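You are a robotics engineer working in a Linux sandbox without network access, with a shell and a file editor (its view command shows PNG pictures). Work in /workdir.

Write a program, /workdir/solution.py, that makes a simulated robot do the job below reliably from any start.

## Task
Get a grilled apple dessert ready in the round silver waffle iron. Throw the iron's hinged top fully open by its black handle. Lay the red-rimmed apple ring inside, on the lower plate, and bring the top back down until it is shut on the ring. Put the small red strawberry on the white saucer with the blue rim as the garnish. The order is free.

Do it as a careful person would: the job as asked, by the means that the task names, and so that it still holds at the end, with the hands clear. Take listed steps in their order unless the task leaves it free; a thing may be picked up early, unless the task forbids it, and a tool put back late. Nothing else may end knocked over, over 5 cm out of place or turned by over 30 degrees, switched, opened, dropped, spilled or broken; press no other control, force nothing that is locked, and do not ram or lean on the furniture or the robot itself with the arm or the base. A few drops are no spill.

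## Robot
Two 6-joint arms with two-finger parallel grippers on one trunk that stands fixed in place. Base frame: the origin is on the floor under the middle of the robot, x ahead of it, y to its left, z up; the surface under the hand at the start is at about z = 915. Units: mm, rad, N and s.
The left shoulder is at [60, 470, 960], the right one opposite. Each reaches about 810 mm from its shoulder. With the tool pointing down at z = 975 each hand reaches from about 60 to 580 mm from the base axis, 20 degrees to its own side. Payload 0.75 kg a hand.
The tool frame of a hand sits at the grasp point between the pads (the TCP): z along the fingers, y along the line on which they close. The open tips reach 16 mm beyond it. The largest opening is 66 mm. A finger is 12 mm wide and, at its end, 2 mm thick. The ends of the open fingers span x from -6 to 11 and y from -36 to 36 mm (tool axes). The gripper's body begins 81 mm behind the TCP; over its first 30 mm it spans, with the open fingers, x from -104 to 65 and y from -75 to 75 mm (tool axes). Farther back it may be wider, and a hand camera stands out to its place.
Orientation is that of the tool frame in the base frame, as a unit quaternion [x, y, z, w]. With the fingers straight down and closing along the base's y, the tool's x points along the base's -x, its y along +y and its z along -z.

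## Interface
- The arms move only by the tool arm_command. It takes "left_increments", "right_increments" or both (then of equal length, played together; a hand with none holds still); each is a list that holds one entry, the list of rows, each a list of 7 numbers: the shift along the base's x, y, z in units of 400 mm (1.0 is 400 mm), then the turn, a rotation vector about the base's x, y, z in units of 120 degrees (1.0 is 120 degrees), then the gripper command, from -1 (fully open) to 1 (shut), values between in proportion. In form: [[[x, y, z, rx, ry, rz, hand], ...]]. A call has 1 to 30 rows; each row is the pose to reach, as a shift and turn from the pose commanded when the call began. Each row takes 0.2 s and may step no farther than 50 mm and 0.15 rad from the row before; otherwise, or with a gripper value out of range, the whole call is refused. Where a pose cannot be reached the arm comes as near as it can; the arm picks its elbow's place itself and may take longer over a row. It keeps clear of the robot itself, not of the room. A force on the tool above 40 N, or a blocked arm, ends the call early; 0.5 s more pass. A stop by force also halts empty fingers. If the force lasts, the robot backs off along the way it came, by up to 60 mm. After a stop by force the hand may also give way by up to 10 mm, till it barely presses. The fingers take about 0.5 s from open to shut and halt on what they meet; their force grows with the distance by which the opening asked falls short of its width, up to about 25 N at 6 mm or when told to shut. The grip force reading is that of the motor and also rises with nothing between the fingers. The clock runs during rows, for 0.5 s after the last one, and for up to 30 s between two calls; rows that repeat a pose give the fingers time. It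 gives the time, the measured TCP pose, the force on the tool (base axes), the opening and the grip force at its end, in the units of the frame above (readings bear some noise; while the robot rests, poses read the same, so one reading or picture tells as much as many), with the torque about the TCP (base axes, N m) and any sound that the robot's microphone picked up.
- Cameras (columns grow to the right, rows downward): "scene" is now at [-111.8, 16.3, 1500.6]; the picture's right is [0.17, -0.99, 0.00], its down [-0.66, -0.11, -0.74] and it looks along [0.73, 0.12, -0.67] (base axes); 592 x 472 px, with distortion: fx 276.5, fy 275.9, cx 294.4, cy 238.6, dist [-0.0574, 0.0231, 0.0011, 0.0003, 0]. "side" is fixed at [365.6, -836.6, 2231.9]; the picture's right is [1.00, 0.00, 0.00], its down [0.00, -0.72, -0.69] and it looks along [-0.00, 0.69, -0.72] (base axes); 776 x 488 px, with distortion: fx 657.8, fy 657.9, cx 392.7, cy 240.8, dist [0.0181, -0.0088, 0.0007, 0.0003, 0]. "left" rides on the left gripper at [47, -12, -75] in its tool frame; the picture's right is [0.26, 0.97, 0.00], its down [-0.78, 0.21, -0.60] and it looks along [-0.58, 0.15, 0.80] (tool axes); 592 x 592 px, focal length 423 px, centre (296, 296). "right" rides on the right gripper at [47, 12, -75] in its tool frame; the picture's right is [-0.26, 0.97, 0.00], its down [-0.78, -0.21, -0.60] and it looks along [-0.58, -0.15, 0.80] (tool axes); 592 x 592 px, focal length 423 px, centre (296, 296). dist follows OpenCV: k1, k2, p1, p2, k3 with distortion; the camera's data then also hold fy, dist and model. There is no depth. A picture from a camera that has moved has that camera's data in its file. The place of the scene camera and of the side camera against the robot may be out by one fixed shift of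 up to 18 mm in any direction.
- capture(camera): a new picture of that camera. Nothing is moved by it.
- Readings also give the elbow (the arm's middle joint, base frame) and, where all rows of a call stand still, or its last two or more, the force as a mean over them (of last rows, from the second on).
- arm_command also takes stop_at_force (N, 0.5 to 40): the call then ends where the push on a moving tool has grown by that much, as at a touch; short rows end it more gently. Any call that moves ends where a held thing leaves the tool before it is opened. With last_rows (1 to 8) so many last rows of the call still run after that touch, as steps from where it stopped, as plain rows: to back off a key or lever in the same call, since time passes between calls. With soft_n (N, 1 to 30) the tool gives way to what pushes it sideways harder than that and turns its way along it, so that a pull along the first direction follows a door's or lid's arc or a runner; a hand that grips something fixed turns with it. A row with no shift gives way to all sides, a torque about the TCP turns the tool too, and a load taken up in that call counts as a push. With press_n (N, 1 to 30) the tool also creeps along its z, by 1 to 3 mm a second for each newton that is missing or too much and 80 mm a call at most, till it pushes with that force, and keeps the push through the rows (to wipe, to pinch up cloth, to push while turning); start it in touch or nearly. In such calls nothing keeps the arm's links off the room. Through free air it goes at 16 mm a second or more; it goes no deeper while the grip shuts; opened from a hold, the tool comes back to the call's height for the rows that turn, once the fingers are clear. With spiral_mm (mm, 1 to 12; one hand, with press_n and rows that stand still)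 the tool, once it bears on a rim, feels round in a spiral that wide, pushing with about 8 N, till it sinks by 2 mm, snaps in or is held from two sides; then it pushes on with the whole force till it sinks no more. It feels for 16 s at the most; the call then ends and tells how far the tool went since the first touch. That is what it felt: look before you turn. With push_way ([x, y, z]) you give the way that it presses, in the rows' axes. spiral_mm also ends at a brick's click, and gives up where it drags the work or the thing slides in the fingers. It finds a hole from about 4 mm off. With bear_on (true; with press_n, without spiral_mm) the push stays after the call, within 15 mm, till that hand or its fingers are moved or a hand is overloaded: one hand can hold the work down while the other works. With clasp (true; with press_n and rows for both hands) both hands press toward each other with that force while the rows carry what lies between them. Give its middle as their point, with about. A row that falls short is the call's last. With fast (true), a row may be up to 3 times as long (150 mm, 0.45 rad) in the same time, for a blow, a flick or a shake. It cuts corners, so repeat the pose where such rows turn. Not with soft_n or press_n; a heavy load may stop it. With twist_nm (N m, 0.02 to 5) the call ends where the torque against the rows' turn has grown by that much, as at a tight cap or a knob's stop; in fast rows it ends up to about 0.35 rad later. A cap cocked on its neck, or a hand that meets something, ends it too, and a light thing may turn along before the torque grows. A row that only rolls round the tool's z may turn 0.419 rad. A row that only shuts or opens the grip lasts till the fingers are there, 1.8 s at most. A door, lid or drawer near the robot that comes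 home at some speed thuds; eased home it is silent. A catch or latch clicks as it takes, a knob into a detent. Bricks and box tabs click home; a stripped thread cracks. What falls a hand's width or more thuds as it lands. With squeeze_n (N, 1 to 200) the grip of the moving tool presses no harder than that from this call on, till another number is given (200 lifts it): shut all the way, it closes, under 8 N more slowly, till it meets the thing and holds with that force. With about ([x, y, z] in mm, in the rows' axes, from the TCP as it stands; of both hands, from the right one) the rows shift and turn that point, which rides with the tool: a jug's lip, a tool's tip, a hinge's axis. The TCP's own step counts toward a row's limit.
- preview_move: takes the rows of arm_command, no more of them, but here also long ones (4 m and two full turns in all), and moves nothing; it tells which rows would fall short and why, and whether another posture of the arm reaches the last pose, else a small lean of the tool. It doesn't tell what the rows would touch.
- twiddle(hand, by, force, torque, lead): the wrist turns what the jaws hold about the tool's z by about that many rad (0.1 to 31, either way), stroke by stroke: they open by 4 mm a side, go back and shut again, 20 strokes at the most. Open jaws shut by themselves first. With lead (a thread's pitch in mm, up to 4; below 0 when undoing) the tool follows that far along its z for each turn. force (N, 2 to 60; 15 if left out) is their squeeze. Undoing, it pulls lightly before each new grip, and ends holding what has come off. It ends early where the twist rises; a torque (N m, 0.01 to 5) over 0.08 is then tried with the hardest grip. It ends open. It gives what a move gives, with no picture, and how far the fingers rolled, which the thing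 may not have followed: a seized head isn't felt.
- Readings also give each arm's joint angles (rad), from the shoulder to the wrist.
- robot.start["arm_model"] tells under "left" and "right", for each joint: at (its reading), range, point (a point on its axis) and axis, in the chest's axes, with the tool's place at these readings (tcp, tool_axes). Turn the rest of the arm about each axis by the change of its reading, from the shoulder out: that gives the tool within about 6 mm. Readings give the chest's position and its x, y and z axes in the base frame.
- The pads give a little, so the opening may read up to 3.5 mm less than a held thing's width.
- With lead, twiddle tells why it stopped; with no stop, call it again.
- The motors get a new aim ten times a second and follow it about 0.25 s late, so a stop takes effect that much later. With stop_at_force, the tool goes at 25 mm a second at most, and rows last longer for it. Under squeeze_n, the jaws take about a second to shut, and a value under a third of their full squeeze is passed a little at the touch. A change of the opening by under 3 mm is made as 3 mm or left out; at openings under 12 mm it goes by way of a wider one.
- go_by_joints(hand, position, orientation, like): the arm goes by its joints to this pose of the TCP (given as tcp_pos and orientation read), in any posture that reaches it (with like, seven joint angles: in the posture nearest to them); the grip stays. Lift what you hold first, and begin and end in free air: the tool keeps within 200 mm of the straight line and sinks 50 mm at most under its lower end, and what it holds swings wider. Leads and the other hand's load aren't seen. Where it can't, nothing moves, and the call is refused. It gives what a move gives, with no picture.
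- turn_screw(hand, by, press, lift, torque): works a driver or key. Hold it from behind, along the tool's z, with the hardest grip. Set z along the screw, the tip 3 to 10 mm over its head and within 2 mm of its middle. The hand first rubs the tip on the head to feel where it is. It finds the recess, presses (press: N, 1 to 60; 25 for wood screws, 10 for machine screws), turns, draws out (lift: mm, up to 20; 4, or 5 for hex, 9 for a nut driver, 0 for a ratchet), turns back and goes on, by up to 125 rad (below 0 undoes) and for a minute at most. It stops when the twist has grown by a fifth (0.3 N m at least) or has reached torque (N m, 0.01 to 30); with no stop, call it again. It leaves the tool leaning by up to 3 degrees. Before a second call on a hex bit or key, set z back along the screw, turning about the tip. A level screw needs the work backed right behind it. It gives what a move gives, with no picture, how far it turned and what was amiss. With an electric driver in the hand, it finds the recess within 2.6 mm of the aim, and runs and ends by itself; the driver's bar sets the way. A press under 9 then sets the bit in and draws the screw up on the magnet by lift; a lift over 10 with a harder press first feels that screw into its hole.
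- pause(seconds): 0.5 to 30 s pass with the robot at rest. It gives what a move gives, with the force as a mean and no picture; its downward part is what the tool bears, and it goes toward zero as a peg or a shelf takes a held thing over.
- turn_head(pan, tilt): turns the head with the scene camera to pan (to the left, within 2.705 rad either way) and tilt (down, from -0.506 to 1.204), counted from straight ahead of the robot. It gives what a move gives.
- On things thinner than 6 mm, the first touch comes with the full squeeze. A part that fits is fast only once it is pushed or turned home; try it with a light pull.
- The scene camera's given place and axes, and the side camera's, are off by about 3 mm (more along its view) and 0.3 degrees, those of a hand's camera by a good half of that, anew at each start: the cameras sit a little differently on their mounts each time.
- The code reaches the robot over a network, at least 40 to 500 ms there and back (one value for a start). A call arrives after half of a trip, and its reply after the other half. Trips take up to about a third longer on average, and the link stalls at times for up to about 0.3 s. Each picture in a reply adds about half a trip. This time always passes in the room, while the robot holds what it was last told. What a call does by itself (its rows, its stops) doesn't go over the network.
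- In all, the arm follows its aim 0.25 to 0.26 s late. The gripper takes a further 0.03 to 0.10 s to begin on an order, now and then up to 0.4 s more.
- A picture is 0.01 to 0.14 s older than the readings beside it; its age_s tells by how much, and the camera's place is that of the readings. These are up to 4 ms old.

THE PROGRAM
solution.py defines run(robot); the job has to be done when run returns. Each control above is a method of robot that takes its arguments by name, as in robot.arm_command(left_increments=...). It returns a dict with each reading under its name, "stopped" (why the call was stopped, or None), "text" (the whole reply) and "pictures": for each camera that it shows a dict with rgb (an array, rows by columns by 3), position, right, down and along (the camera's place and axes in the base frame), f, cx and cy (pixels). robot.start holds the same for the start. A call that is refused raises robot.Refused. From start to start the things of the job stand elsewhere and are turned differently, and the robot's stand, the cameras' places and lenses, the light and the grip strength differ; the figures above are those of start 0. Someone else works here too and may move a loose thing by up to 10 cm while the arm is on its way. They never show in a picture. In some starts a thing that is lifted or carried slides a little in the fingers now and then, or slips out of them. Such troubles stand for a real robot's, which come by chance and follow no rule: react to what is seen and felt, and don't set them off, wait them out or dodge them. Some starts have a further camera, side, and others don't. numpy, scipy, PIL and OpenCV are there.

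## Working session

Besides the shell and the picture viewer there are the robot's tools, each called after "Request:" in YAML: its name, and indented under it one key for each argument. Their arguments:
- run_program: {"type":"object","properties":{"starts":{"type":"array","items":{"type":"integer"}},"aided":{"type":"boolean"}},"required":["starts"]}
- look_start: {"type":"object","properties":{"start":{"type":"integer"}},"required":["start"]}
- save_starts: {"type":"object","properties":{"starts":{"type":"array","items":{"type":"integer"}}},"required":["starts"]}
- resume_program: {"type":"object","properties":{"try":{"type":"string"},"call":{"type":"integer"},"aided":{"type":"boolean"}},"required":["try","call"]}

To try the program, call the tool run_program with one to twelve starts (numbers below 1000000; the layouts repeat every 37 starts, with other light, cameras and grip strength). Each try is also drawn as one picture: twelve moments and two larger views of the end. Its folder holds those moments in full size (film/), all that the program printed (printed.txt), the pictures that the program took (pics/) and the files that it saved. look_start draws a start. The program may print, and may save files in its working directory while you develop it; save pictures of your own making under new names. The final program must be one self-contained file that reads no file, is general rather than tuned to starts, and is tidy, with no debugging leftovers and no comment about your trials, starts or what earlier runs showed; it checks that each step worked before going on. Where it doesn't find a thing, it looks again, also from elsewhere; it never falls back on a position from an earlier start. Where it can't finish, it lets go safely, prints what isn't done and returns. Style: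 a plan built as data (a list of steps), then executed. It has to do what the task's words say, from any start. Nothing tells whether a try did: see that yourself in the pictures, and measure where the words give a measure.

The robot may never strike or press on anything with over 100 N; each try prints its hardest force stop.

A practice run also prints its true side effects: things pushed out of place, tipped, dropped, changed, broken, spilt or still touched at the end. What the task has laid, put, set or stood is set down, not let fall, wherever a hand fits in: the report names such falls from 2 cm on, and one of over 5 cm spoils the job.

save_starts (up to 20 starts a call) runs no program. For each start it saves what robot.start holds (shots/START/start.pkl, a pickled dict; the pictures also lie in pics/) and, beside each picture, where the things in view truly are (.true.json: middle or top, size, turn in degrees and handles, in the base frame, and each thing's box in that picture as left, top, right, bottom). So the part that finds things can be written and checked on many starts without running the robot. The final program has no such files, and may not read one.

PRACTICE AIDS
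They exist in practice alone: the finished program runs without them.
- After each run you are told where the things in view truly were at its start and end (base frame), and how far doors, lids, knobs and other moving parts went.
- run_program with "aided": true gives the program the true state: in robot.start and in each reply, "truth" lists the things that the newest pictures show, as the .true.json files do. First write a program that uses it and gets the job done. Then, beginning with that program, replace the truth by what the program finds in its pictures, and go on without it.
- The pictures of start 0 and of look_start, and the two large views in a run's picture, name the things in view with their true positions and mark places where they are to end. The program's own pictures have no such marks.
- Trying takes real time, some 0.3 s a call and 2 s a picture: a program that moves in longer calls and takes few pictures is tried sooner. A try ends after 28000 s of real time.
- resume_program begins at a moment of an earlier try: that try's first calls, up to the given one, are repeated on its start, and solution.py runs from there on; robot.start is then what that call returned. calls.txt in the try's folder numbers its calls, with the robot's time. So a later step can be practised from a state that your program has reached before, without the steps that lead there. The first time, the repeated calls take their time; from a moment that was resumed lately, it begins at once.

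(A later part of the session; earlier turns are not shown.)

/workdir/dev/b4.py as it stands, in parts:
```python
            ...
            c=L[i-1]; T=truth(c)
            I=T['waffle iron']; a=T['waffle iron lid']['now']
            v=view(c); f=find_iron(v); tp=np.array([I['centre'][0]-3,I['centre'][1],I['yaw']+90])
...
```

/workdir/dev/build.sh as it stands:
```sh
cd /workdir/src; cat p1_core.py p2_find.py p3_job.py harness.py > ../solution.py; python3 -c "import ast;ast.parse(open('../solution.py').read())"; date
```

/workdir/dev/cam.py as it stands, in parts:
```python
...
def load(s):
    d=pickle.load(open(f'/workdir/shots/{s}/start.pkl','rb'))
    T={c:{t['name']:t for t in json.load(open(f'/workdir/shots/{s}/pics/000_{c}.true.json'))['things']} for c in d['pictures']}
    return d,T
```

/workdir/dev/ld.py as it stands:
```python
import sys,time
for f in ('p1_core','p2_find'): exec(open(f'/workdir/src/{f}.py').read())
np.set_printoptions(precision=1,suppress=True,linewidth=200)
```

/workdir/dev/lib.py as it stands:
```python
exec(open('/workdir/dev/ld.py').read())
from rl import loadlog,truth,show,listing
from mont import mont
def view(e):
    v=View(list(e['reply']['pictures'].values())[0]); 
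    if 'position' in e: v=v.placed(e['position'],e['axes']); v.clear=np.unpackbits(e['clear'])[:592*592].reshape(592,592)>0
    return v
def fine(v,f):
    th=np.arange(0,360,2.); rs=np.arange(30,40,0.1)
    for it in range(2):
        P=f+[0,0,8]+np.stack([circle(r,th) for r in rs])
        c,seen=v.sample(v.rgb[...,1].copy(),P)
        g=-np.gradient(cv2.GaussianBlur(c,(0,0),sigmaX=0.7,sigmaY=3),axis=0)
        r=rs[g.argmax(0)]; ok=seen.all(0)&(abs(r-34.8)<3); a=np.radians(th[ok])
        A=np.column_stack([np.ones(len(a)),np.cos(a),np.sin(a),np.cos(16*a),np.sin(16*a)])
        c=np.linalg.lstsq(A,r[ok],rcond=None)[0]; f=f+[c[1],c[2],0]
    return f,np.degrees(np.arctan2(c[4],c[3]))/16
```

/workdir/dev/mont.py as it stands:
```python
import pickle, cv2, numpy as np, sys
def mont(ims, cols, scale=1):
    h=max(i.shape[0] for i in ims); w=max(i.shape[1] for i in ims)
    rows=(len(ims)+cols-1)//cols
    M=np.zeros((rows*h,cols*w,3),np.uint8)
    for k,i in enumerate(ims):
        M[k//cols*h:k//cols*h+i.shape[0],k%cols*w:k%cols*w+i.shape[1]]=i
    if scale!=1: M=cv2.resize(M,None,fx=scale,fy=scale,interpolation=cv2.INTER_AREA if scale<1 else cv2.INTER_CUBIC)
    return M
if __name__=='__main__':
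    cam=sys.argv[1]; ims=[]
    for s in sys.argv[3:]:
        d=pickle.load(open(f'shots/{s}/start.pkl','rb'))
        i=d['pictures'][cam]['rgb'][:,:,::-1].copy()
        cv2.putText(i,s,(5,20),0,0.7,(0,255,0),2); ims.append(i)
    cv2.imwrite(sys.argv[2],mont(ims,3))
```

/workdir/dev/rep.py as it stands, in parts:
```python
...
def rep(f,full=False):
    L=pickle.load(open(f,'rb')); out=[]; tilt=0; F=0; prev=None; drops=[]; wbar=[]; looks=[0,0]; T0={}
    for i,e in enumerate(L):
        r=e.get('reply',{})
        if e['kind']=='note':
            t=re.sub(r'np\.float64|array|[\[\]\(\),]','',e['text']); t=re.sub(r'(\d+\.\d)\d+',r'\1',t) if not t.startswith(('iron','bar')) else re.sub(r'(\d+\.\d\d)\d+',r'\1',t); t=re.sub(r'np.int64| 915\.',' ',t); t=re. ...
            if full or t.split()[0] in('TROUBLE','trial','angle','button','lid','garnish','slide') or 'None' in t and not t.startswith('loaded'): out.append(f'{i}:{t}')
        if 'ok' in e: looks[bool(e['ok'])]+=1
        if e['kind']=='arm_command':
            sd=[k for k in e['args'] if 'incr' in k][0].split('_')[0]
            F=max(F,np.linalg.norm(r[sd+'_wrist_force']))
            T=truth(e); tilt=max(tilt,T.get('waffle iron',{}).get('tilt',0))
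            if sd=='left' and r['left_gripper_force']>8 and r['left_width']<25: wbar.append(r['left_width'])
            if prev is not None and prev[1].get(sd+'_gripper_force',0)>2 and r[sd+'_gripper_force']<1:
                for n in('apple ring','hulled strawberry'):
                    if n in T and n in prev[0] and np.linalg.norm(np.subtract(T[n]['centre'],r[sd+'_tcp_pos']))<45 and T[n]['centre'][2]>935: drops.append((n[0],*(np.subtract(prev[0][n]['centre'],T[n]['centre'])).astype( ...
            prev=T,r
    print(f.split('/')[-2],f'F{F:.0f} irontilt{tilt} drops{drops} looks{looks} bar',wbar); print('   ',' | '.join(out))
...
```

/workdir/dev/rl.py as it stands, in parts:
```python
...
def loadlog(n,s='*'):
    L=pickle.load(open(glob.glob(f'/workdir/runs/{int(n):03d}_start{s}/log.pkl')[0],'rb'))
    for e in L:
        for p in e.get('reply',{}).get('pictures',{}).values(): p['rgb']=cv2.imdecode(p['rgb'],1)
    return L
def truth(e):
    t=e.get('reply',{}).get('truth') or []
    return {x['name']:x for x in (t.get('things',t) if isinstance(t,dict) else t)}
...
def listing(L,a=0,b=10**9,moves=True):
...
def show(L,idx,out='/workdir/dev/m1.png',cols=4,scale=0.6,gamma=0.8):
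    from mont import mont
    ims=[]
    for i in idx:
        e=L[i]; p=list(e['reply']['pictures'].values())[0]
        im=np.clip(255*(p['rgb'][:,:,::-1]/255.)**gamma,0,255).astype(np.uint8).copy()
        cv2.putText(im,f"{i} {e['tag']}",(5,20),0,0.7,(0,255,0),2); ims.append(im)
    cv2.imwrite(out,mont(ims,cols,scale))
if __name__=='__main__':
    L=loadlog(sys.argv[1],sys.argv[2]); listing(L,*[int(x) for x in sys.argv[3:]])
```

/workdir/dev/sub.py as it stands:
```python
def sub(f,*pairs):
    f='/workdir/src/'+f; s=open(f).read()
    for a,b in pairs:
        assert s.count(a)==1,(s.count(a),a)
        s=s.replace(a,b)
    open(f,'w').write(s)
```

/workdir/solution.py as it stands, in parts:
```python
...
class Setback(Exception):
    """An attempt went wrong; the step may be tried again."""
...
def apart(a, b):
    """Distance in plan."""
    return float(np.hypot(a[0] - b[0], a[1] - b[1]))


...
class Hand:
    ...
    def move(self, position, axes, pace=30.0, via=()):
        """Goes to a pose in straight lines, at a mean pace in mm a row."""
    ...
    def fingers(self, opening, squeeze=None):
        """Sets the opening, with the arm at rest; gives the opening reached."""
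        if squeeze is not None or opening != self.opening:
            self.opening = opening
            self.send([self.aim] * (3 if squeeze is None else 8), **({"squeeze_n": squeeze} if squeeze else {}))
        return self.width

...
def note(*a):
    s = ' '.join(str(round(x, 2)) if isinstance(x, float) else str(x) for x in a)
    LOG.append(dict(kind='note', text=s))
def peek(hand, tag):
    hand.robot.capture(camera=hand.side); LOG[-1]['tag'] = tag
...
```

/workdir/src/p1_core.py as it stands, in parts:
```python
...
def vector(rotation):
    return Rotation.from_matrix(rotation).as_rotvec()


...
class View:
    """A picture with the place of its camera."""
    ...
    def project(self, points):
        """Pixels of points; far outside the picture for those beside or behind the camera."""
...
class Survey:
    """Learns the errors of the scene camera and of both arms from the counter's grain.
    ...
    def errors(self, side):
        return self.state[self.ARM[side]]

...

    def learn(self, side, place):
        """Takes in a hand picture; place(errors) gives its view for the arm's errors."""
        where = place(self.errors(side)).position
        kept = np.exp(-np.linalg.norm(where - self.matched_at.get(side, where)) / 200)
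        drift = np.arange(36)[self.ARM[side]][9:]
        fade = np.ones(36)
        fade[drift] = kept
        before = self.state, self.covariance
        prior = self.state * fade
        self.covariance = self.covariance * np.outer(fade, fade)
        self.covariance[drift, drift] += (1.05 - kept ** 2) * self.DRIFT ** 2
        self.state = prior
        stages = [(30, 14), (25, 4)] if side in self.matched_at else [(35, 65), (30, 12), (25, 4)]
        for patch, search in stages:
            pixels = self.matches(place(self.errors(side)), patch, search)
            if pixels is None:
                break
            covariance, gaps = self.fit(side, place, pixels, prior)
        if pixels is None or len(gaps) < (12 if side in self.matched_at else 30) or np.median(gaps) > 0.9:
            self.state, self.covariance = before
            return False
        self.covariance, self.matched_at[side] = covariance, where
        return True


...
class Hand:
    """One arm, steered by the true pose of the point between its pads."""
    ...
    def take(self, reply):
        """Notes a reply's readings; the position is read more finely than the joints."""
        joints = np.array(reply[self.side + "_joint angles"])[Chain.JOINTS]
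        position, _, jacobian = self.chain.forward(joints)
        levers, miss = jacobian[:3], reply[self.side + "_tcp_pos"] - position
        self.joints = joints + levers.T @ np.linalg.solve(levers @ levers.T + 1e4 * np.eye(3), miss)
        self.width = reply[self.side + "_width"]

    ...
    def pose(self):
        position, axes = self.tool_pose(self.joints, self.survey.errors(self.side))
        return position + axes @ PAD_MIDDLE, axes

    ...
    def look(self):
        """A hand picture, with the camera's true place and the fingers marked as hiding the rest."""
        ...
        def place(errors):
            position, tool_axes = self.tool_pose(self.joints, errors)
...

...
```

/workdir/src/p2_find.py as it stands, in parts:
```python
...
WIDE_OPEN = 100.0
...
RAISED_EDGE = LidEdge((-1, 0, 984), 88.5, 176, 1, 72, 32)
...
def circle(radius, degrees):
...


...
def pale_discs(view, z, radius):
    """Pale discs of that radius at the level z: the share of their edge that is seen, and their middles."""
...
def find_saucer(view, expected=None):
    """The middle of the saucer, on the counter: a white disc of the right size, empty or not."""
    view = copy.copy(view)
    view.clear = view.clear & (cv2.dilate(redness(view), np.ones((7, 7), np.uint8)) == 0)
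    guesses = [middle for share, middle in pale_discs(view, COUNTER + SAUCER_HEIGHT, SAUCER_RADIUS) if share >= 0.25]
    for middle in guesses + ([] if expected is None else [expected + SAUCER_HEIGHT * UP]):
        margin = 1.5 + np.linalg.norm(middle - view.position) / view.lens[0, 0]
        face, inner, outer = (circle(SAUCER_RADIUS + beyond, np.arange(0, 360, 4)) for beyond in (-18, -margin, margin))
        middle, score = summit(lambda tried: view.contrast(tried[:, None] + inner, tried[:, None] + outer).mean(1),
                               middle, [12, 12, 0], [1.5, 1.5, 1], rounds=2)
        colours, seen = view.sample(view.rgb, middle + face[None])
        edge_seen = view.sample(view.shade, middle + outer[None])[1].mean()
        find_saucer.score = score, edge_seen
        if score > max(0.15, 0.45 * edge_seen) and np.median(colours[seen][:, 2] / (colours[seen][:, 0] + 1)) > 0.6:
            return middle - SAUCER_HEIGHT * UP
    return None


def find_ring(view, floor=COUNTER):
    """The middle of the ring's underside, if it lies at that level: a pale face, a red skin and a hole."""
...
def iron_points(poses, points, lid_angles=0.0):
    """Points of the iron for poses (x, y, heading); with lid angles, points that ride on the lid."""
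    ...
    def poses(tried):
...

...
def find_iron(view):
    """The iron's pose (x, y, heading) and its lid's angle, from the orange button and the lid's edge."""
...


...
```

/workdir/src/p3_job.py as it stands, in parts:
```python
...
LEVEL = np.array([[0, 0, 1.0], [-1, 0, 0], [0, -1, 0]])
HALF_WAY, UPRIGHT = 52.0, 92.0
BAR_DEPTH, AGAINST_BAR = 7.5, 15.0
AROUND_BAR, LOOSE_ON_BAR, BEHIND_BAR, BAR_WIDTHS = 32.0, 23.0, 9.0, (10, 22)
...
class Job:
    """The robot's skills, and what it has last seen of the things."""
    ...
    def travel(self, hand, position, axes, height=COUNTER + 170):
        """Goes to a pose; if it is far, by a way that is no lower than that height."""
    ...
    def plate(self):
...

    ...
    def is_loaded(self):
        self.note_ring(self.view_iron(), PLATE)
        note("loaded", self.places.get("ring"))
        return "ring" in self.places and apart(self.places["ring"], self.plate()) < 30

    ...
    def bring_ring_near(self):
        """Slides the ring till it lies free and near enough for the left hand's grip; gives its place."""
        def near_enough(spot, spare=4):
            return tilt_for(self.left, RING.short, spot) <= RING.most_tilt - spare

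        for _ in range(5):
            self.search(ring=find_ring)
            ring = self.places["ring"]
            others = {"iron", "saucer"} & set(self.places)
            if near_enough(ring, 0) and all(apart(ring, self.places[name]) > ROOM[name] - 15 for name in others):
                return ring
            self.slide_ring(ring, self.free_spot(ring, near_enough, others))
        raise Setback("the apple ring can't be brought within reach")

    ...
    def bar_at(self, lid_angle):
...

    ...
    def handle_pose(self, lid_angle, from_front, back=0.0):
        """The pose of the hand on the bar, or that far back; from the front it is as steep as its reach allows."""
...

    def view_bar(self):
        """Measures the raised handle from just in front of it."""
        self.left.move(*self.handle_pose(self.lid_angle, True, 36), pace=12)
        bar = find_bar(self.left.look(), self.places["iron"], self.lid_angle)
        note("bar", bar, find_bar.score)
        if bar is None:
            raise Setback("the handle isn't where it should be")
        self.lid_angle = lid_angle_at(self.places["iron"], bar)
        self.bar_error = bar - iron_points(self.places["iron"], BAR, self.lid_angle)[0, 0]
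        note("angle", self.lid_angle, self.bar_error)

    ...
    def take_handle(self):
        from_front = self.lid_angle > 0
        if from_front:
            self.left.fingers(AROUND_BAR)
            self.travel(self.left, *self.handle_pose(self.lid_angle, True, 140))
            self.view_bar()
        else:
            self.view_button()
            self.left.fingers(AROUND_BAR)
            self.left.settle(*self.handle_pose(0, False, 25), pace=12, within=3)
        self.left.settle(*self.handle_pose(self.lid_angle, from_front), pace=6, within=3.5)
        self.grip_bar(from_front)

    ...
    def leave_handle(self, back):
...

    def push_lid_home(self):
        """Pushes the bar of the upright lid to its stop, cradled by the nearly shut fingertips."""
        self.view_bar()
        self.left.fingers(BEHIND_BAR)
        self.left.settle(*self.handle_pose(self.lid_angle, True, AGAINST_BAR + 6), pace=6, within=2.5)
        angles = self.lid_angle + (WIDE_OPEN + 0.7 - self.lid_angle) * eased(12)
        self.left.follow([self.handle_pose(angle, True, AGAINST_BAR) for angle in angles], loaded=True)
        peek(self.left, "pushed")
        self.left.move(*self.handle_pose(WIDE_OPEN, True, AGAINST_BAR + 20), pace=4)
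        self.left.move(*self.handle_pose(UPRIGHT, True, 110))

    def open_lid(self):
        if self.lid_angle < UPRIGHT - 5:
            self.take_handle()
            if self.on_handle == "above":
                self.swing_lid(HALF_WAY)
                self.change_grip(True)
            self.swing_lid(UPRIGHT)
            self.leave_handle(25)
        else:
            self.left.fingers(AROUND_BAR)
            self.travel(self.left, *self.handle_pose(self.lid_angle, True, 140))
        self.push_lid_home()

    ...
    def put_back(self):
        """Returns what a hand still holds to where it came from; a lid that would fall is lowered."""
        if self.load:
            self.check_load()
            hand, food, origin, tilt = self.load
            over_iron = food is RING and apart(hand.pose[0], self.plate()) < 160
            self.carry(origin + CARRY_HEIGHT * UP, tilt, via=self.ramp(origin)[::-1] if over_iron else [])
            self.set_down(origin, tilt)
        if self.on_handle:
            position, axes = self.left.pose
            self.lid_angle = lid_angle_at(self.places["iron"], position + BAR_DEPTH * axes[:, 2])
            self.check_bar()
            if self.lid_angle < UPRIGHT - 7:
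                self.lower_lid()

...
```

```bash
cd /workdir/dev; python3 rep.py 15 | cut -c1-700
```

```text
015_start40 F23 irontilt1 drops[('h', 0, 0, 2), ('a', 0, 0, 0)] looks[2, 15] bar [17.8, 17.8, 16.2, 14.2, 17.8, 17.8, 17.8, 17.8]
    9:garnish left 12 | 43:button 1.2 | 58:angle 89.0 -0.2 1.7 1.6 | 91:trial -33 59.2 59.2 | 98:lid shows 33 33 | 116:angle 99.8 0.2 1. -0. 
015_start42 F25 irontilt1 drops[('h', 0, 0, 3), ('a', 0, 0, 0)] looks[2, 15] bar [17.9, 17.9, 17.9, 15.4, 17.9, 17.9, 17.9, 17.9]
    9:garnish right 12 | 43:button 0.2 184.6 | 58:angle 91.3 0.1 -3.7 1.  | 91:trial -62 58.2 58.2 | 101:lid shows 39 39 | 119:angle 99.7 -0.2 -3.5 -0.2
015_start44 F28 irontilt1 drops[('h', 0, 0, 1), ('a', -1, -1, 0)] looks[3, 14] bar [17.8, 17.8, 15.8, 13.9, 17.8, 17.8, 17.8, 15.4]
    9:garnish right 26 | 40:button 0.4 250.3 | 55:angle 89.4 -0.1 -3.7 1.8 | 90:trial -52 58.5 58.5 | 100:lid shows 51 51 | 118:angle 99.2 0. -2.5 0.6
015_start47 F29 irontilt2 drops[('h', -2, 0, 2), ('a', 0, 0, 0)] looks[2, 21] bar [17.7, 17.7, 15.6, 14.3, 16.3, 13.9, 17.7, 17.7]
    9:garnish right 12 | 40:button 0.2 310.9 | 55:angle 89.4 0.2 -0.8 2.  | 105:trial -65 53.0 53.0 | 117:trial -47 57.5 57.5 | 129:trial -56 55.8 55.8 | 141:trial -38 52.7 52.7 | 151:trial -60 59.8 59.8 | 160:lid shows 48 45 | 178:angle 99.9 0.3 -2.2 1.3
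015_start49 F27 irontilt1 drops[('h', -2, -2, 3), ('a', 0, 0, 0)] looks[2, 17] bar [17.9, 17.7, 17.9, 14.8, 17.9, 17.9, 17.9, 17.9]
    9:garnish right 12 | 42:button 0.8 246.4 | 58:angle 90.1 -0. -1.2 1.2 | 108:trial -56 60.0 60.0 | 115:lid shows 49 49 | 133:angle 99.4 0.1 -3. 0.9
015_start50 F28 irontilt1 drops[('h', -1, -1, 1), ('a', 0, 0, 0)] looks[2, 16] bar [17.6, 15.1, 15.4, 14.3, 17.8, 17.8, 17.8, 17.6]
    9:garnish right 12 | 43:button 1.4 | 58:angle 89.7 -0.1 -1.7 1.  | 92:trial -73 52.7 52.7 | 104:trial -55 59.9 59.9 | 111:lid shows 50 48 | 129:angle 99.0 -0.1 -2.3 0.8
015_start55 F29 irontilt1 drops[('h', 0, 0, 0), ('a', -1, 0, 0)] looks[3, 15] bar [17.9, 17.9, 17.8, 17.1, 17.8, 17.8, 17.8, 17.8]
    9:garnish right 12 | 41:button 1.2 | 56:angle 91.2 -0.1 -2.3 0.7 | 89:trial -49 53.1 53.1 | 98:trial -31 58.8 58.8 | 105:lid shows 48 48 | 123:angle 99.8 0.2 -3.2 0.4
015_start58 F27 irontilt2 drops[('h', 0, 0, 0), ('a', 0, 0, 0)] looks[3, 15] bar [17.8, 17.8, 17.8, 14.6, 17.8, 17.9, 17.8, 17.8]
    9:garnish right 24 | 40:button 0.6 | 56:angle 89.2 0.1 -0.3 0.6 | 89:trial -50 53.5 53.6 | 99:trial -32 58.0 58.0 | 106:lid shows 49 49 | 124:angle 99.4 -0.2 -1.4 -0.9
015_start59 F29 irontilt2 drops[('h', 0, 0, 0), ('a', 0, 0, 1)] looks[4, 20] bar [17.7, 17.7, 17.7, 15.4, 17.7, 17.9, 17.7, 17.7]
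    9:garnish right 12 | 42:button 1.3 136.2 | 57:angle 91.0 0.1 -0.5 0.3 | 74:angle 99.1 -0.2 -0.4 -0.4 | 90:angle 100.0 0.1 -1.8 0.9 | 122:trial -59 55.4 55.4 | 131:trial -41 54.3 54.3 | 141:trial -50 54.1 54.1 | 153:trial -32 58.4 58.4 | 161:lid shows 43 38 | 179:angle 99.3 -0.3 -1.5 -0.3
015_start64 F26 irontilt1 drops[('h', -1, 1, 2), ('a', 0, 1, 0)] looks[2, 15] bar [17.9, 17.9, 17.8, 14.8, 17.9, 17.9, 17.8, 17.9]
    9:garnish right 12 | 41:button 0.5 | 56:angle 90.1 0.1 -1.8 1.2 | 89:trial -70 59.2 59.2 | 97:lid shows 51 50 | 115:angle 99.1 -0.1 -0.8 -0.8
015_start68 F29 irontilt1 drops[('h', 0, 0, 0), ('a', 0, 0, 0)] looks[5, 12] bar [17.6, 17.6, 17.6, 17.6, 17.6, 17.6, 17.6, 17.6]
    9:garnish right 12 | 43:button 1.3 183.6 | 58:angle 91.3 0.1 -3. -0.7 | 93:trial -43 59.0 59.0 | 103:lid shows 50 50 | 121:angle 100.5 0.2 -3.3 0.6
015_start72 F28 irontilt2 drops[('h', 0, 0, 0), ('a', 0, 0, 0)] looks[3, 18] bar [17.8, 15.4, 15.6, 13.9, 17.8, 17.8, 17.8, 15.6]
    12:garnish right 24 | 46:button 1.4 186.8 522.2 | 62:angle 88.7 -0.2 -1.2 1.6 | 96:trial -42 54.2 54.2 | 107:trial -24 55.2 55.2 | 118:trial -33 52.3 52.3 | 127:trial -15 59.0 59.0 | 134:lid shows 51 51 | 152:angle 98.7 -0.2 0.3 -0.3
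```

```bash
cd /workdir/dev; cat > b7.py <<'E'
exec(open("lib.py").read())
import glob,re
for f in sorted(glob.glob('/workdir/runs/015_start*')):
    s=int(f.split('start')[1]); L=loadlog(15,s); o=[]
    for i,e in enumerate(L):
        if e['kind']=='note' and e['text'].startswith('iron ['):
            c=L[i-1]; T=truth(c); a=T['waffle iron lid']['now']; n=[float(x) for x in re.findall(r'-?\d+\.\d*',e['text'].replace('float64',''))]
            o.append(f"{a:.0f}:{n[3]:.1f}/{max(n[4:]):.2f}/{n[2]:.1f}")
    print(s,*o,'failed looks',[(i,e['args']['camera'][0],e['pose'][0].astype(int).tolist()) for i,e in enumerate(L) if 'ok' in e and not e['ok'] and e['pose'][0][2]<1215])
L=loadlog(15,59); idx=[i-1 for i,e in enumerate(L) if e['kind']=='note' and e['text'].startswith('iron [')]
ims=[]
for i in idx[1:5]:
    v=view(L[i]); p,a=find_iron(v); im=np.clip(255*(v.rgb[:,:,::-1]/255)**0.8,0,255).astype(np.uint8).copy()
    for q in v.project(iron_points(p,RAISED_EDGE.middle+circle(88.5,np.arange(0,360,8)),a)[0]): cv2.circle(im,tuple(int(x) for x in q),1,(0,255,0),-1)
    ims.append(im[100:,60:480])
cv2.imwrite('m1.png',mont(ims,4,0.85))
E
python3 b7.py
```

```text
40 -0:0.0/0.72/0.1 100:99.3/0.68/0.1 100:99.6/0.70/0.2 100:100.4/0.78/0.3 100:100.0/0.79/0.3 -0:0.0/0.71/-0.1 failed looks []
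42 -0:0.0/0.75/0.2 100:98.9/0.70/0.1 100:99.1/0.77/0.2 100:98.9/0.79/0.1 100:99.1/0.79/0.1 -0:0.0/0.74/-0.1 failed looks []
44 -0:0.0/0.74/-0.1 100:98.2/0.62/-0.1 100:98.0/0.64/-0.1 100:98.7/0.65/0.0 100:98.4/0.65/0.0 -0:0.0/0.74/-1.8 failed looks [(99, 'l', [540, 364, 1016])]
47 -0:0.0/0.75/0.0 100:97.8/0.60/0.1 100:97.8/0.62/0.1 100:98.7/0.69/0.1 100:98.7/0.69/0.1 -0:0.0/0.74/-0.2 failed looks []
49 -0:0.0/0.72/-0.2 100:98.7/0.63/-0.2 100:98.9/0.67/-0.1 100:98.9/0.68/-0.1 100:98.9/0.70/-0.2 -0:0.0/0.72/-0.4 failed looks []
50 -0:0.0/0.73/-0.4 100:97.8/0.57/-0.3 100:97.8/0.58/-0.3 100:98.7/0.61/-0.2 100:98.2/0.61/-0.3 -0:0.0/0.75/-0.2 failed looks []
55 -0:0.0/0.73/0.2 100:98.9/0.70/0.6 100:99.3/0.70/0.7 100:99.1/0.72/0.6 100:99.1/0.73/0.6 -0:0.0/0.72/0.4 failed looks [(104, 'l', [535, 365, 1013])]
58 -0:0.0/0.77/0.2 100:96.9/0.64/0.4 100:97.1/0.64/0.4 100:98.4/0.69/0.4 100:98.2/0.69/0.4 -0:0.0/0.78/0.0 failed looks [(105, 'l', [538, 466, 1013])]
59 -0:0.0/0.77/0.0 100:96.2/0.59/0.3 100:96.4/0.58/0.3 100:97.6/0.61/0.3 100:98.2/0.61/0.4 100:98.2/0.62/0.3 100:98.4/0.60/0.4 -0:0.0/0.77/0.0 failed looks []
64 -0:0.0/0.77/0.2 100:98.2/0.69/0.3 100:98.7/0.73/0.3 100:98.7/0.72/0.4 100:98.9/0.75/0.3 -0:0.0/0.76/0.0 failed looks []
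68 -0:0.0/0.73/-0.2 100:99.8/0.74/-0.1 100:100.0/0.76/0.0 100:100.0/0.83/0.1 100:100.0/0.73/0.1 -0:0.0/0.72/-0.3 failed looks [(11, 'r', [328, -46, 1080]), (14, 'r', [325, -28, 990]), (24, 'r', [415, -196, 981])]
72 -0:0.0/0.72/0.3 100:97.8/0.60/0.2 100:98.0/0.62/0.1 100:97.6/0.56/0.2 100:97.8/0.57/0.2 -0:0.0/0.73/-1.2 failed looks [(5, 'r', [218, -538, 1182])]
```

View /workdir/dev/m1.png

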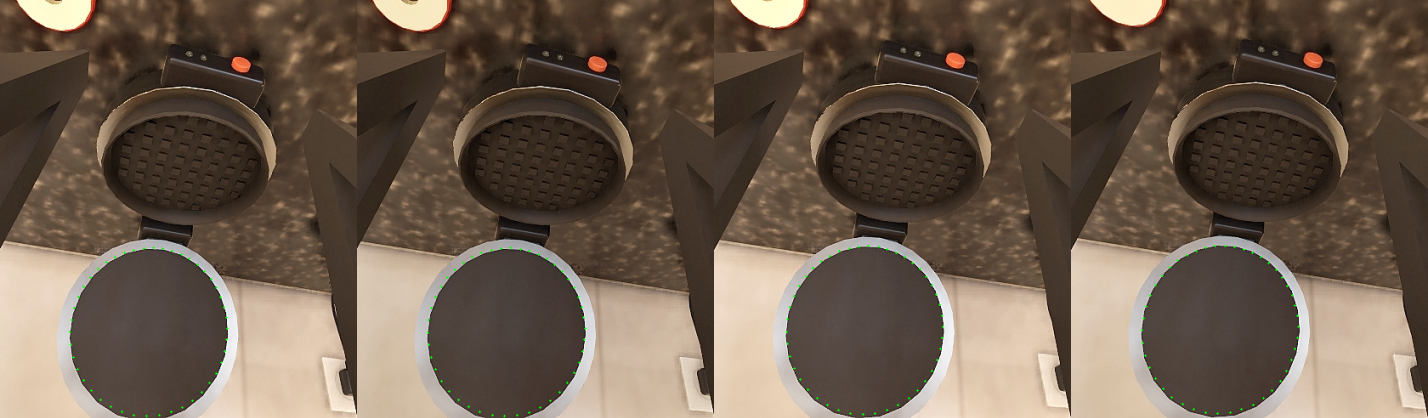

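```bash
cd /workdir/dev; cat > b8.py <<'E'
exec(open("lib.py").read())
import glob,re
o=[]
for f in sorted(glob.glob('/workdir/runs/015_start*')):
    s=int(f.split('start')[1]); L=loadlog(15,s)
    o.append([round(float(e['text'].split()[1])-truth(L[i-2])['waffle iron lid']['now'],1) for i,e in enumerate(L) if e['kind']=='note' and e['text'].startswith('angle')])
print(o)
def replay(n,s,upto=10**9,verbose=True):
    L=loadlog(n,s)
    class Rb:
        start=L[0]['reply']
        def capture(s,camera): return s.cur
    rb=Rb(); sv=Survey(); H={k:Hand(rb,k,sv) for k in('left','right')}
    fit,matches,learn=sv.fit,sv.matches,sv.learn; tr=[]
    def m2(*a):
        r=matches(*a); tr.append(0 if r is None else len(r[0])); return r
    def f2(*a):
        r=fit(*a); tr.append(round(float(np.median(r[1])),2)); return r
    def l2(side,place):
        a=place(sv.errors(side)); ok=learn(side,place); b=place(sv.errors(side)); tr.extend([ok,b.position-a.position,np.degrees(vector(b.axes@a.axes.T))]); return ok
    sv.fit,sv.matches,sv.learn=f2,m2,l2; res=[]
    for i,e in enumerate(L[:upto]):
        if e['kind']=='arm_command':
            H[[k for k in e['args'] if 'incr' in k][0].split('_')[0]].take(e['reply'])
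        if e['kind']=='capture' and e['args']['camera']=='scene' and sv.reference is None: sv.reference=View(e['reply']['pictures']['scene'])
        if e.get('tag')=='look':
            rb.cur=e['reply']; h=H[e['args']['camera']]; tr.clear(); v=h.look()
            res.append((i,h.side,h.pose[0],list(tr),v))
            if verbose: print(i,h.side,h.pose[0].round(),*tr)
    return L,res
if __name__=='__main__':
    L,_=replay(15,68,45); listing(L,8,28,False); replay(15,72,20)
    show(L,[3,5,11,14,24],cols=5,scale=0.5)
E
python3 b8.py
```

```text
[[-0.2, -0.2], [0.4, -0.3], [0.4, -0.8], [-0.4, -0.1], [-0.2, -0.6], [-0.7, -1.0], [0.7, -0.2], [-0.5, -0.6], [0.4, -0.9, 0.0, -0.7], [0.2, -0.9], [0.5, 0.5], [-0.3, -1.3]]
4 left [ 219.  545. 1187.] 116 0.27 159 0.25 292 0.27 True [0.9 1.6 1.8] [1.8 0.4 0.7]
5 right [ 223. -526. 1180.] 86 0.29 110 0.21 222 0.25 True [ 3.5  5.2 -1.5] [ 4.9 -0.3  2.6]
11 right [ 329.  -46. 1081.] 0 False [0. 0. 0.] [0. 0. 0.]
14 right [326. -29. 990.] 0 False [0. 0. 0.] [0. 0. 0.]
24 right [ 415. -197.  981.] 0 False [0. 0. 0.] [0. 0. 0.]
39 left [ 350.  324. 1184.] 191 0.26 352 0.26 True [-2.9 -2.4 -1.6] [-0.2  0.   0.1]
42 left [ 386.  394. 1052.] 102 0.35 176 0.39 True [-0.3 -0.1 -0.7] [-0.1 -0.1  0. ]
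8 # search strawberry [346.3 -18.7 915. ]
9 # garnish right 12
11 pic right look False [0. 0. 0. 0. 0. 0.] lid -0.0 R[535,149,919] B[351,-25,930] S[420,-204,927]
12 # close in [332.  -15.8 915. ]
14 pic right look False [0. 0. 0. 0. 0. 0.] lid -0.0 R[535,149,919] B[351,-25,930] S[420,-204,927]
15 # close in [331.4 -17.5 915. ]
24 pic right look False [0. 0. 0. 0. 0. 0.] lid -0.0 R[535,149,919] B[431,-206,976] S[420,-204,927]
25 pic scene  lid -0.0 R[535,149,919] B[431,-206,976] S[420,-204,927]
26 # saucer [ 415.7 -195.8  915. ]
4 left [ 213.  545. 1184.] 132 0.69 151 0.26 289 0.35 True [-3.9  5.4  3.4] [ 2.9  1.5 -5. ]
5 right [ 214. -546. 1184.] 11 0.12 14 0.11 30 0.19 True [-2.9 -2.8  1.7] [-2.9  0.6 -1.3]
7 right [ 330. -333. 1153.] 238 0.22 443 0.24 True [-3.8  3.6 -1. ] [ 0.2  0.3 -0. ]
14 right [ 324.   19. 1065.] 175 0.33 323 0.32 True [ 3.   1.8 -3.2] [-0.2 -0.  -0.1]
17 right [343.  47. 987.] 143 0.36 252 0.45 True [ 0.5 -0.4 -0.7] [ 0.1 -0.   0. ]
```

View /workdir/dev/m1.png

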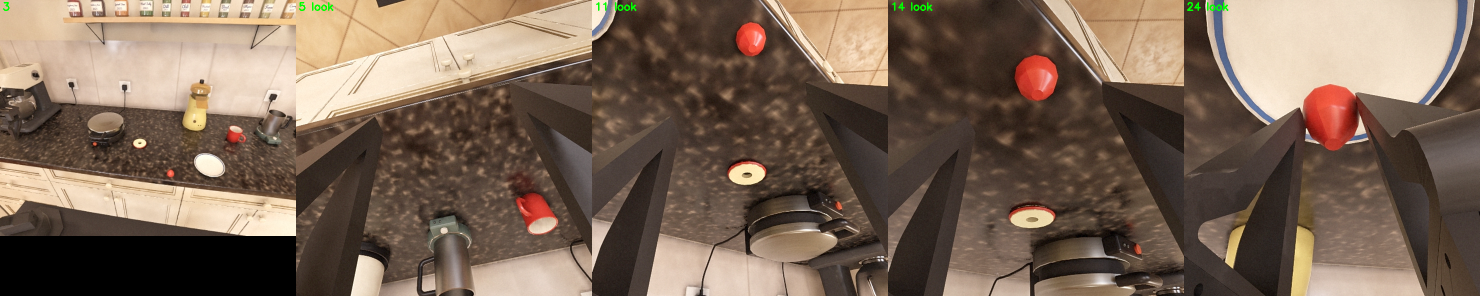

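```bash
cd /workdir/dev; python3 - <<'E'
from sub import sub
sub('p1_core.py',
('''    def learn(self, side, place):
        """Takes in a hand picture; place(errors) gives its view for the arm's errors."""
        where''','''    def learn(self, side, place):
        """Takes in a hand picture; place(errors) gives its view for the arm's errors."""
        if side in self.matched_at and self.update(side, place, [(30, 14), (25, 4)], 12):
            return True
        return self.update(side, place, [(35, 65), (30, 12), (25, 4)], 30)

    def update(self, side, place, stages, least_matches):
        """Matches and fits in stages (patch size, search range); keeps the result if it is sound."""
        where'''),
('''        stages = [(30, 14), (25, 4)] if side in self.matched_at else [(35, 65), (30, 12), (25, 4)]
''',''),
('len(gaps) < (12 if side in self.matched_at else 30) or','len(gaps) < least_matches or'))
E
cat > b9.py <<'E'
exec(open("b8.py").read().split("o=[]")[0]); exec("def replay"+open("b8.py").read().split("def replay")[1].split("if __name")[0])
replay(15,68,30)
for s in (40,42,44,47,49,50,55,58,59,64,68,72):
    L=loadlog(15,s); i=[i for i,e in enumerate(L) if e['kind']=='note' and e['text'].startswith('saucer')][0]
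    sc=[e for e in L[:i] if e['kind']=='note' and e['text'].startswith('search saucer')][-1]['text']
    ex=np.array([float(x) for x in sc.split('[')[1].strip(']').split()])
    j=i-1 if L[i-1]['args']['camera']!='scene' else i-2
    v=view(L[j]); r=find_saucer(v,ex); print(s,i-j,None if r is None else r-ex,[round(float(x),2) for x in find_saucer.score],[round(d[0],2) for d in pale_discs(v,938,70)])
E
python3 b9.py
```

```text
4 left [ 219.  545. 1187.] 116 0.27 159 0.25 292 0.27 True [0.9 1.6 1.8] [1.8 0.4 0.7]
5 right [ 223. -526. 1180.] 86 0.29 110 0.21 222 0.25 True [ 3.5  5.2 -1.5] [ 4.9 -0.3  2.6]
11 right [ 339.  -55. 1087.] 0 146 0.29 204 0.18 394 0.23 True [ 9.6 -8.6  6.2] [-0.1 -0.9 -0.1]
14 right [337. -37. 997.] 168 0.29 303 0.27 True [-0.1 -0.4  0.4] [-0.  0.  0.]
24 right [ 422. -206.  987.] 61 0.27 111 0.35 True [ 0.1  0.3 -0.6] [0.2 0.1 0.1]
40 1 [ 2.  -0.5  0. ] [0.21, 0.27] [0.21, 0.12]
42 1 [-1.  -0.5  0. ] [0.23, 0.29] []
44 1 [-4.  -1.5  0. ] [0.2, 0.26] []
47 1 [ 2.9 -0.7  0. ] [0.27, 0.33] [0.25]
49 1 [0.5 2.  0. ] [0.28, 0.34] []
50 1 [1. 3. 0.] [0.31, 0.37] []
55 1 [ 6.2 -0.5  0. ] [0.25, 0.32] [0.25]
58 1 [0.5 5.5 0. ] [0.22, 0.28] []
59 1 [2.5 0.6 0. ] [0.23, 0.38] [0.25]
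64 1 [ 0. -1.  0.] [0.22, 0.28] []
68 2 None [0.14, 0.28] []
72 1 [-0.5  1.5  0. ] [0.22, 0.28] []
```

```bash
cd /workdir/dev; python3 - <<'E'
from sub import sub
sub('p2_find.py',('max(0.15, 0.45 * edge_seen)','max(0.12, 0.45 * edge_seen)'))
sub('p3_job.py',
('''        self.view_iron()
        return self.lid_angle > WIDE_OPEN - 3.5
''','''        if not self.faces_bar():
            self.view_iron()
        if self.lid_angle > NEAR_UPRIGHT:
            self.view_bar()
        return self.lid_angle > WIDE_OPEN - 2.2
'''),
('HALF_WAY, UPRIGHT = 52.0, 92.0','HALF_WAY, NEAR_UPRIGHT, UPRIGHT = 52.0, 86.0, 92.0'),
('''    def view_bar(self):
        """Measures the raised handle from just in front of it."""
''','''    def faces_bar(self):
        return "iron" in self.places and np.linalg.norm(self.left.pose[0] - self.bar_at(self.lid_angle)) < 65

    def view_bar(self):
        """Measures the raised handle from just in front of it."""
        self.left.fingers(AROUND_BAR)
        if not self.faces_bar():
            self.travel(self.left, *self.handle_pose(self.lid_angle, True, 140))
'''),
('''            self.left.fingers(AROUND_BAR)
            self.travel(self.left, *self.handle_pose(self.lid_angle, True, 140))
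            self.view_bar()
''','''            self.view_bar()
'''),
('''        self.view_bar()
        self.left.fingers(BEHIND_BAR)
''','''        self.left.fingers(BEHIND_BAR)
'''),
('''        peek(self.left, "pushed")
        self.left.move(*self.handle_pose(WIDE_OPEN, True, AGAINST_BAR + 20), pace=4)
        self.left.move(*self.handle_pose(UPRIGHT, True, 110))
''','''        self.lid_angle = WIDE_OPEN
        self.left.move(*self.handle_pose(WIDE_OPEN, True, AGAINST_BAR + 15), pace=4)
'''),
('''        if self.lid_angle < UPRIGHT - 5:
            self.take_handle()''','''        if self.lid_angle < NEAR_UPRIGHT or not self.faces_bar():
            self.take_handle()'''),
('''            self.leave_handle(25)
        else:
            self.left.fingers(AROUND_BAR)
            self.travel(self.left, *self.handle_pose(self.lid_angle, True, 140))
''','''            self.leave_handle(25)
            self.view_bar()
'''),
('if self.lid_angle < UPRIGHT - 7:','if self.lid_angle < NEAR_UPRIGHT:'),
('''        for _ in range(5):
            self.search(ring=find_ring)
''','''        def find_beside_iron(view):
            ring = find_ring(view)
            return None if ring is None or apart(ring, self.plate()) < 115 else ring

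        for _ in range(5):
            self.search(ring=find_beside_iron)
'''))
E
cat > ../src/faults.py <<'E'

# fault injection (practice only)
def _faults():
    state = {}
    carry, search, view_iron, init = Job.carry, Job.search, Job.view_iron, Job.__init__
    def init2(job, robot):
        init(job, robot)
        rng = np.random.default_rng(int(robot.start['pictures']['scene']['rgb'].sum()) % 10**6)
        a = rng.uniform(0, 6.28)
        state.update(drop={'strawberry': rng.uniform(0.3, 0.95), 'apple ring': rng.uniform(0.4, 0.72)}, shift=rng.choice(['saucer', 'strawberry', 'ring', 'iron1', 'iron2']), by=rng.uniform(30, 70) * np.array([np.cos(a), np.sin(a), 0]))
        note('TROUBLE plan', state)
    def carry2(job, foot, tilt, via=()):
        hand, food = job.load[:2]
        share = state['drop'].pop(food.name, None)
        if share is None: return carry(job, foot, tilt, via)
        follow = Hand.follow
        def cut(h, poses, **k):
            follow(h, poses[:max(1, int(share * len(poses)))], **k)
            note('TROUBLE drop at', h.pose[0])
            h.fingers(66); h.fingers(10)
            raise Setback('injected drop')
        Hand.follow = cut
        try: carry(job, foot, tilt, via)
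        finally: Hand.follow = follow
    def search2(job, **f):
        names = list(f); search(job, **f)
        if state['shift'] in names and (state['shift'] != 'saucer' or not state['drop'].get('strawberry')):
            job.places[state['shift']] = job.places[state['shift']] + state['by']; state['shift'] = None
        if state['shift'] == 'iron2' and 'ring' in names and not state['drop']:
            job.places['iron'] = job.places['iron'] + state['by'] * [-np.sign(state['by'][0]), 1, 0]; state['shift'] = None
    def view2(job):
        v = view_iron(job)
        if state['shift'] == 'iron1': job.places['iron'] = job.places['iron'] + state['by']; state['shift'] = None
        return v
    Job.carry, Job.search, Job.view_iron, Job.__init__ = carry2, search2, view2, init2
_faults()
E
sh build.sh; cat ../src/faults.py >> ../solution.py; sed -n '/def open_lid/,/def lower_lid/p' ../src/p3_job.py
```

```text
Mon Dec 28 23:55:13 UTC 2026
    def open_lid(self):
        if self.lid_angle < NEAR_UPRIGHT or not self.faces_bar():
            self.take_handle()
            if self.on_handle == "above":
                self.swing_lid(HALF_WAY)
                self.change_grip(True)
            self.swing_lid(UPRIGHT)
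            self.leave_handle(25)
            self.view_bar()
        self.push_lid_home()

    def lower_lid(self):
```

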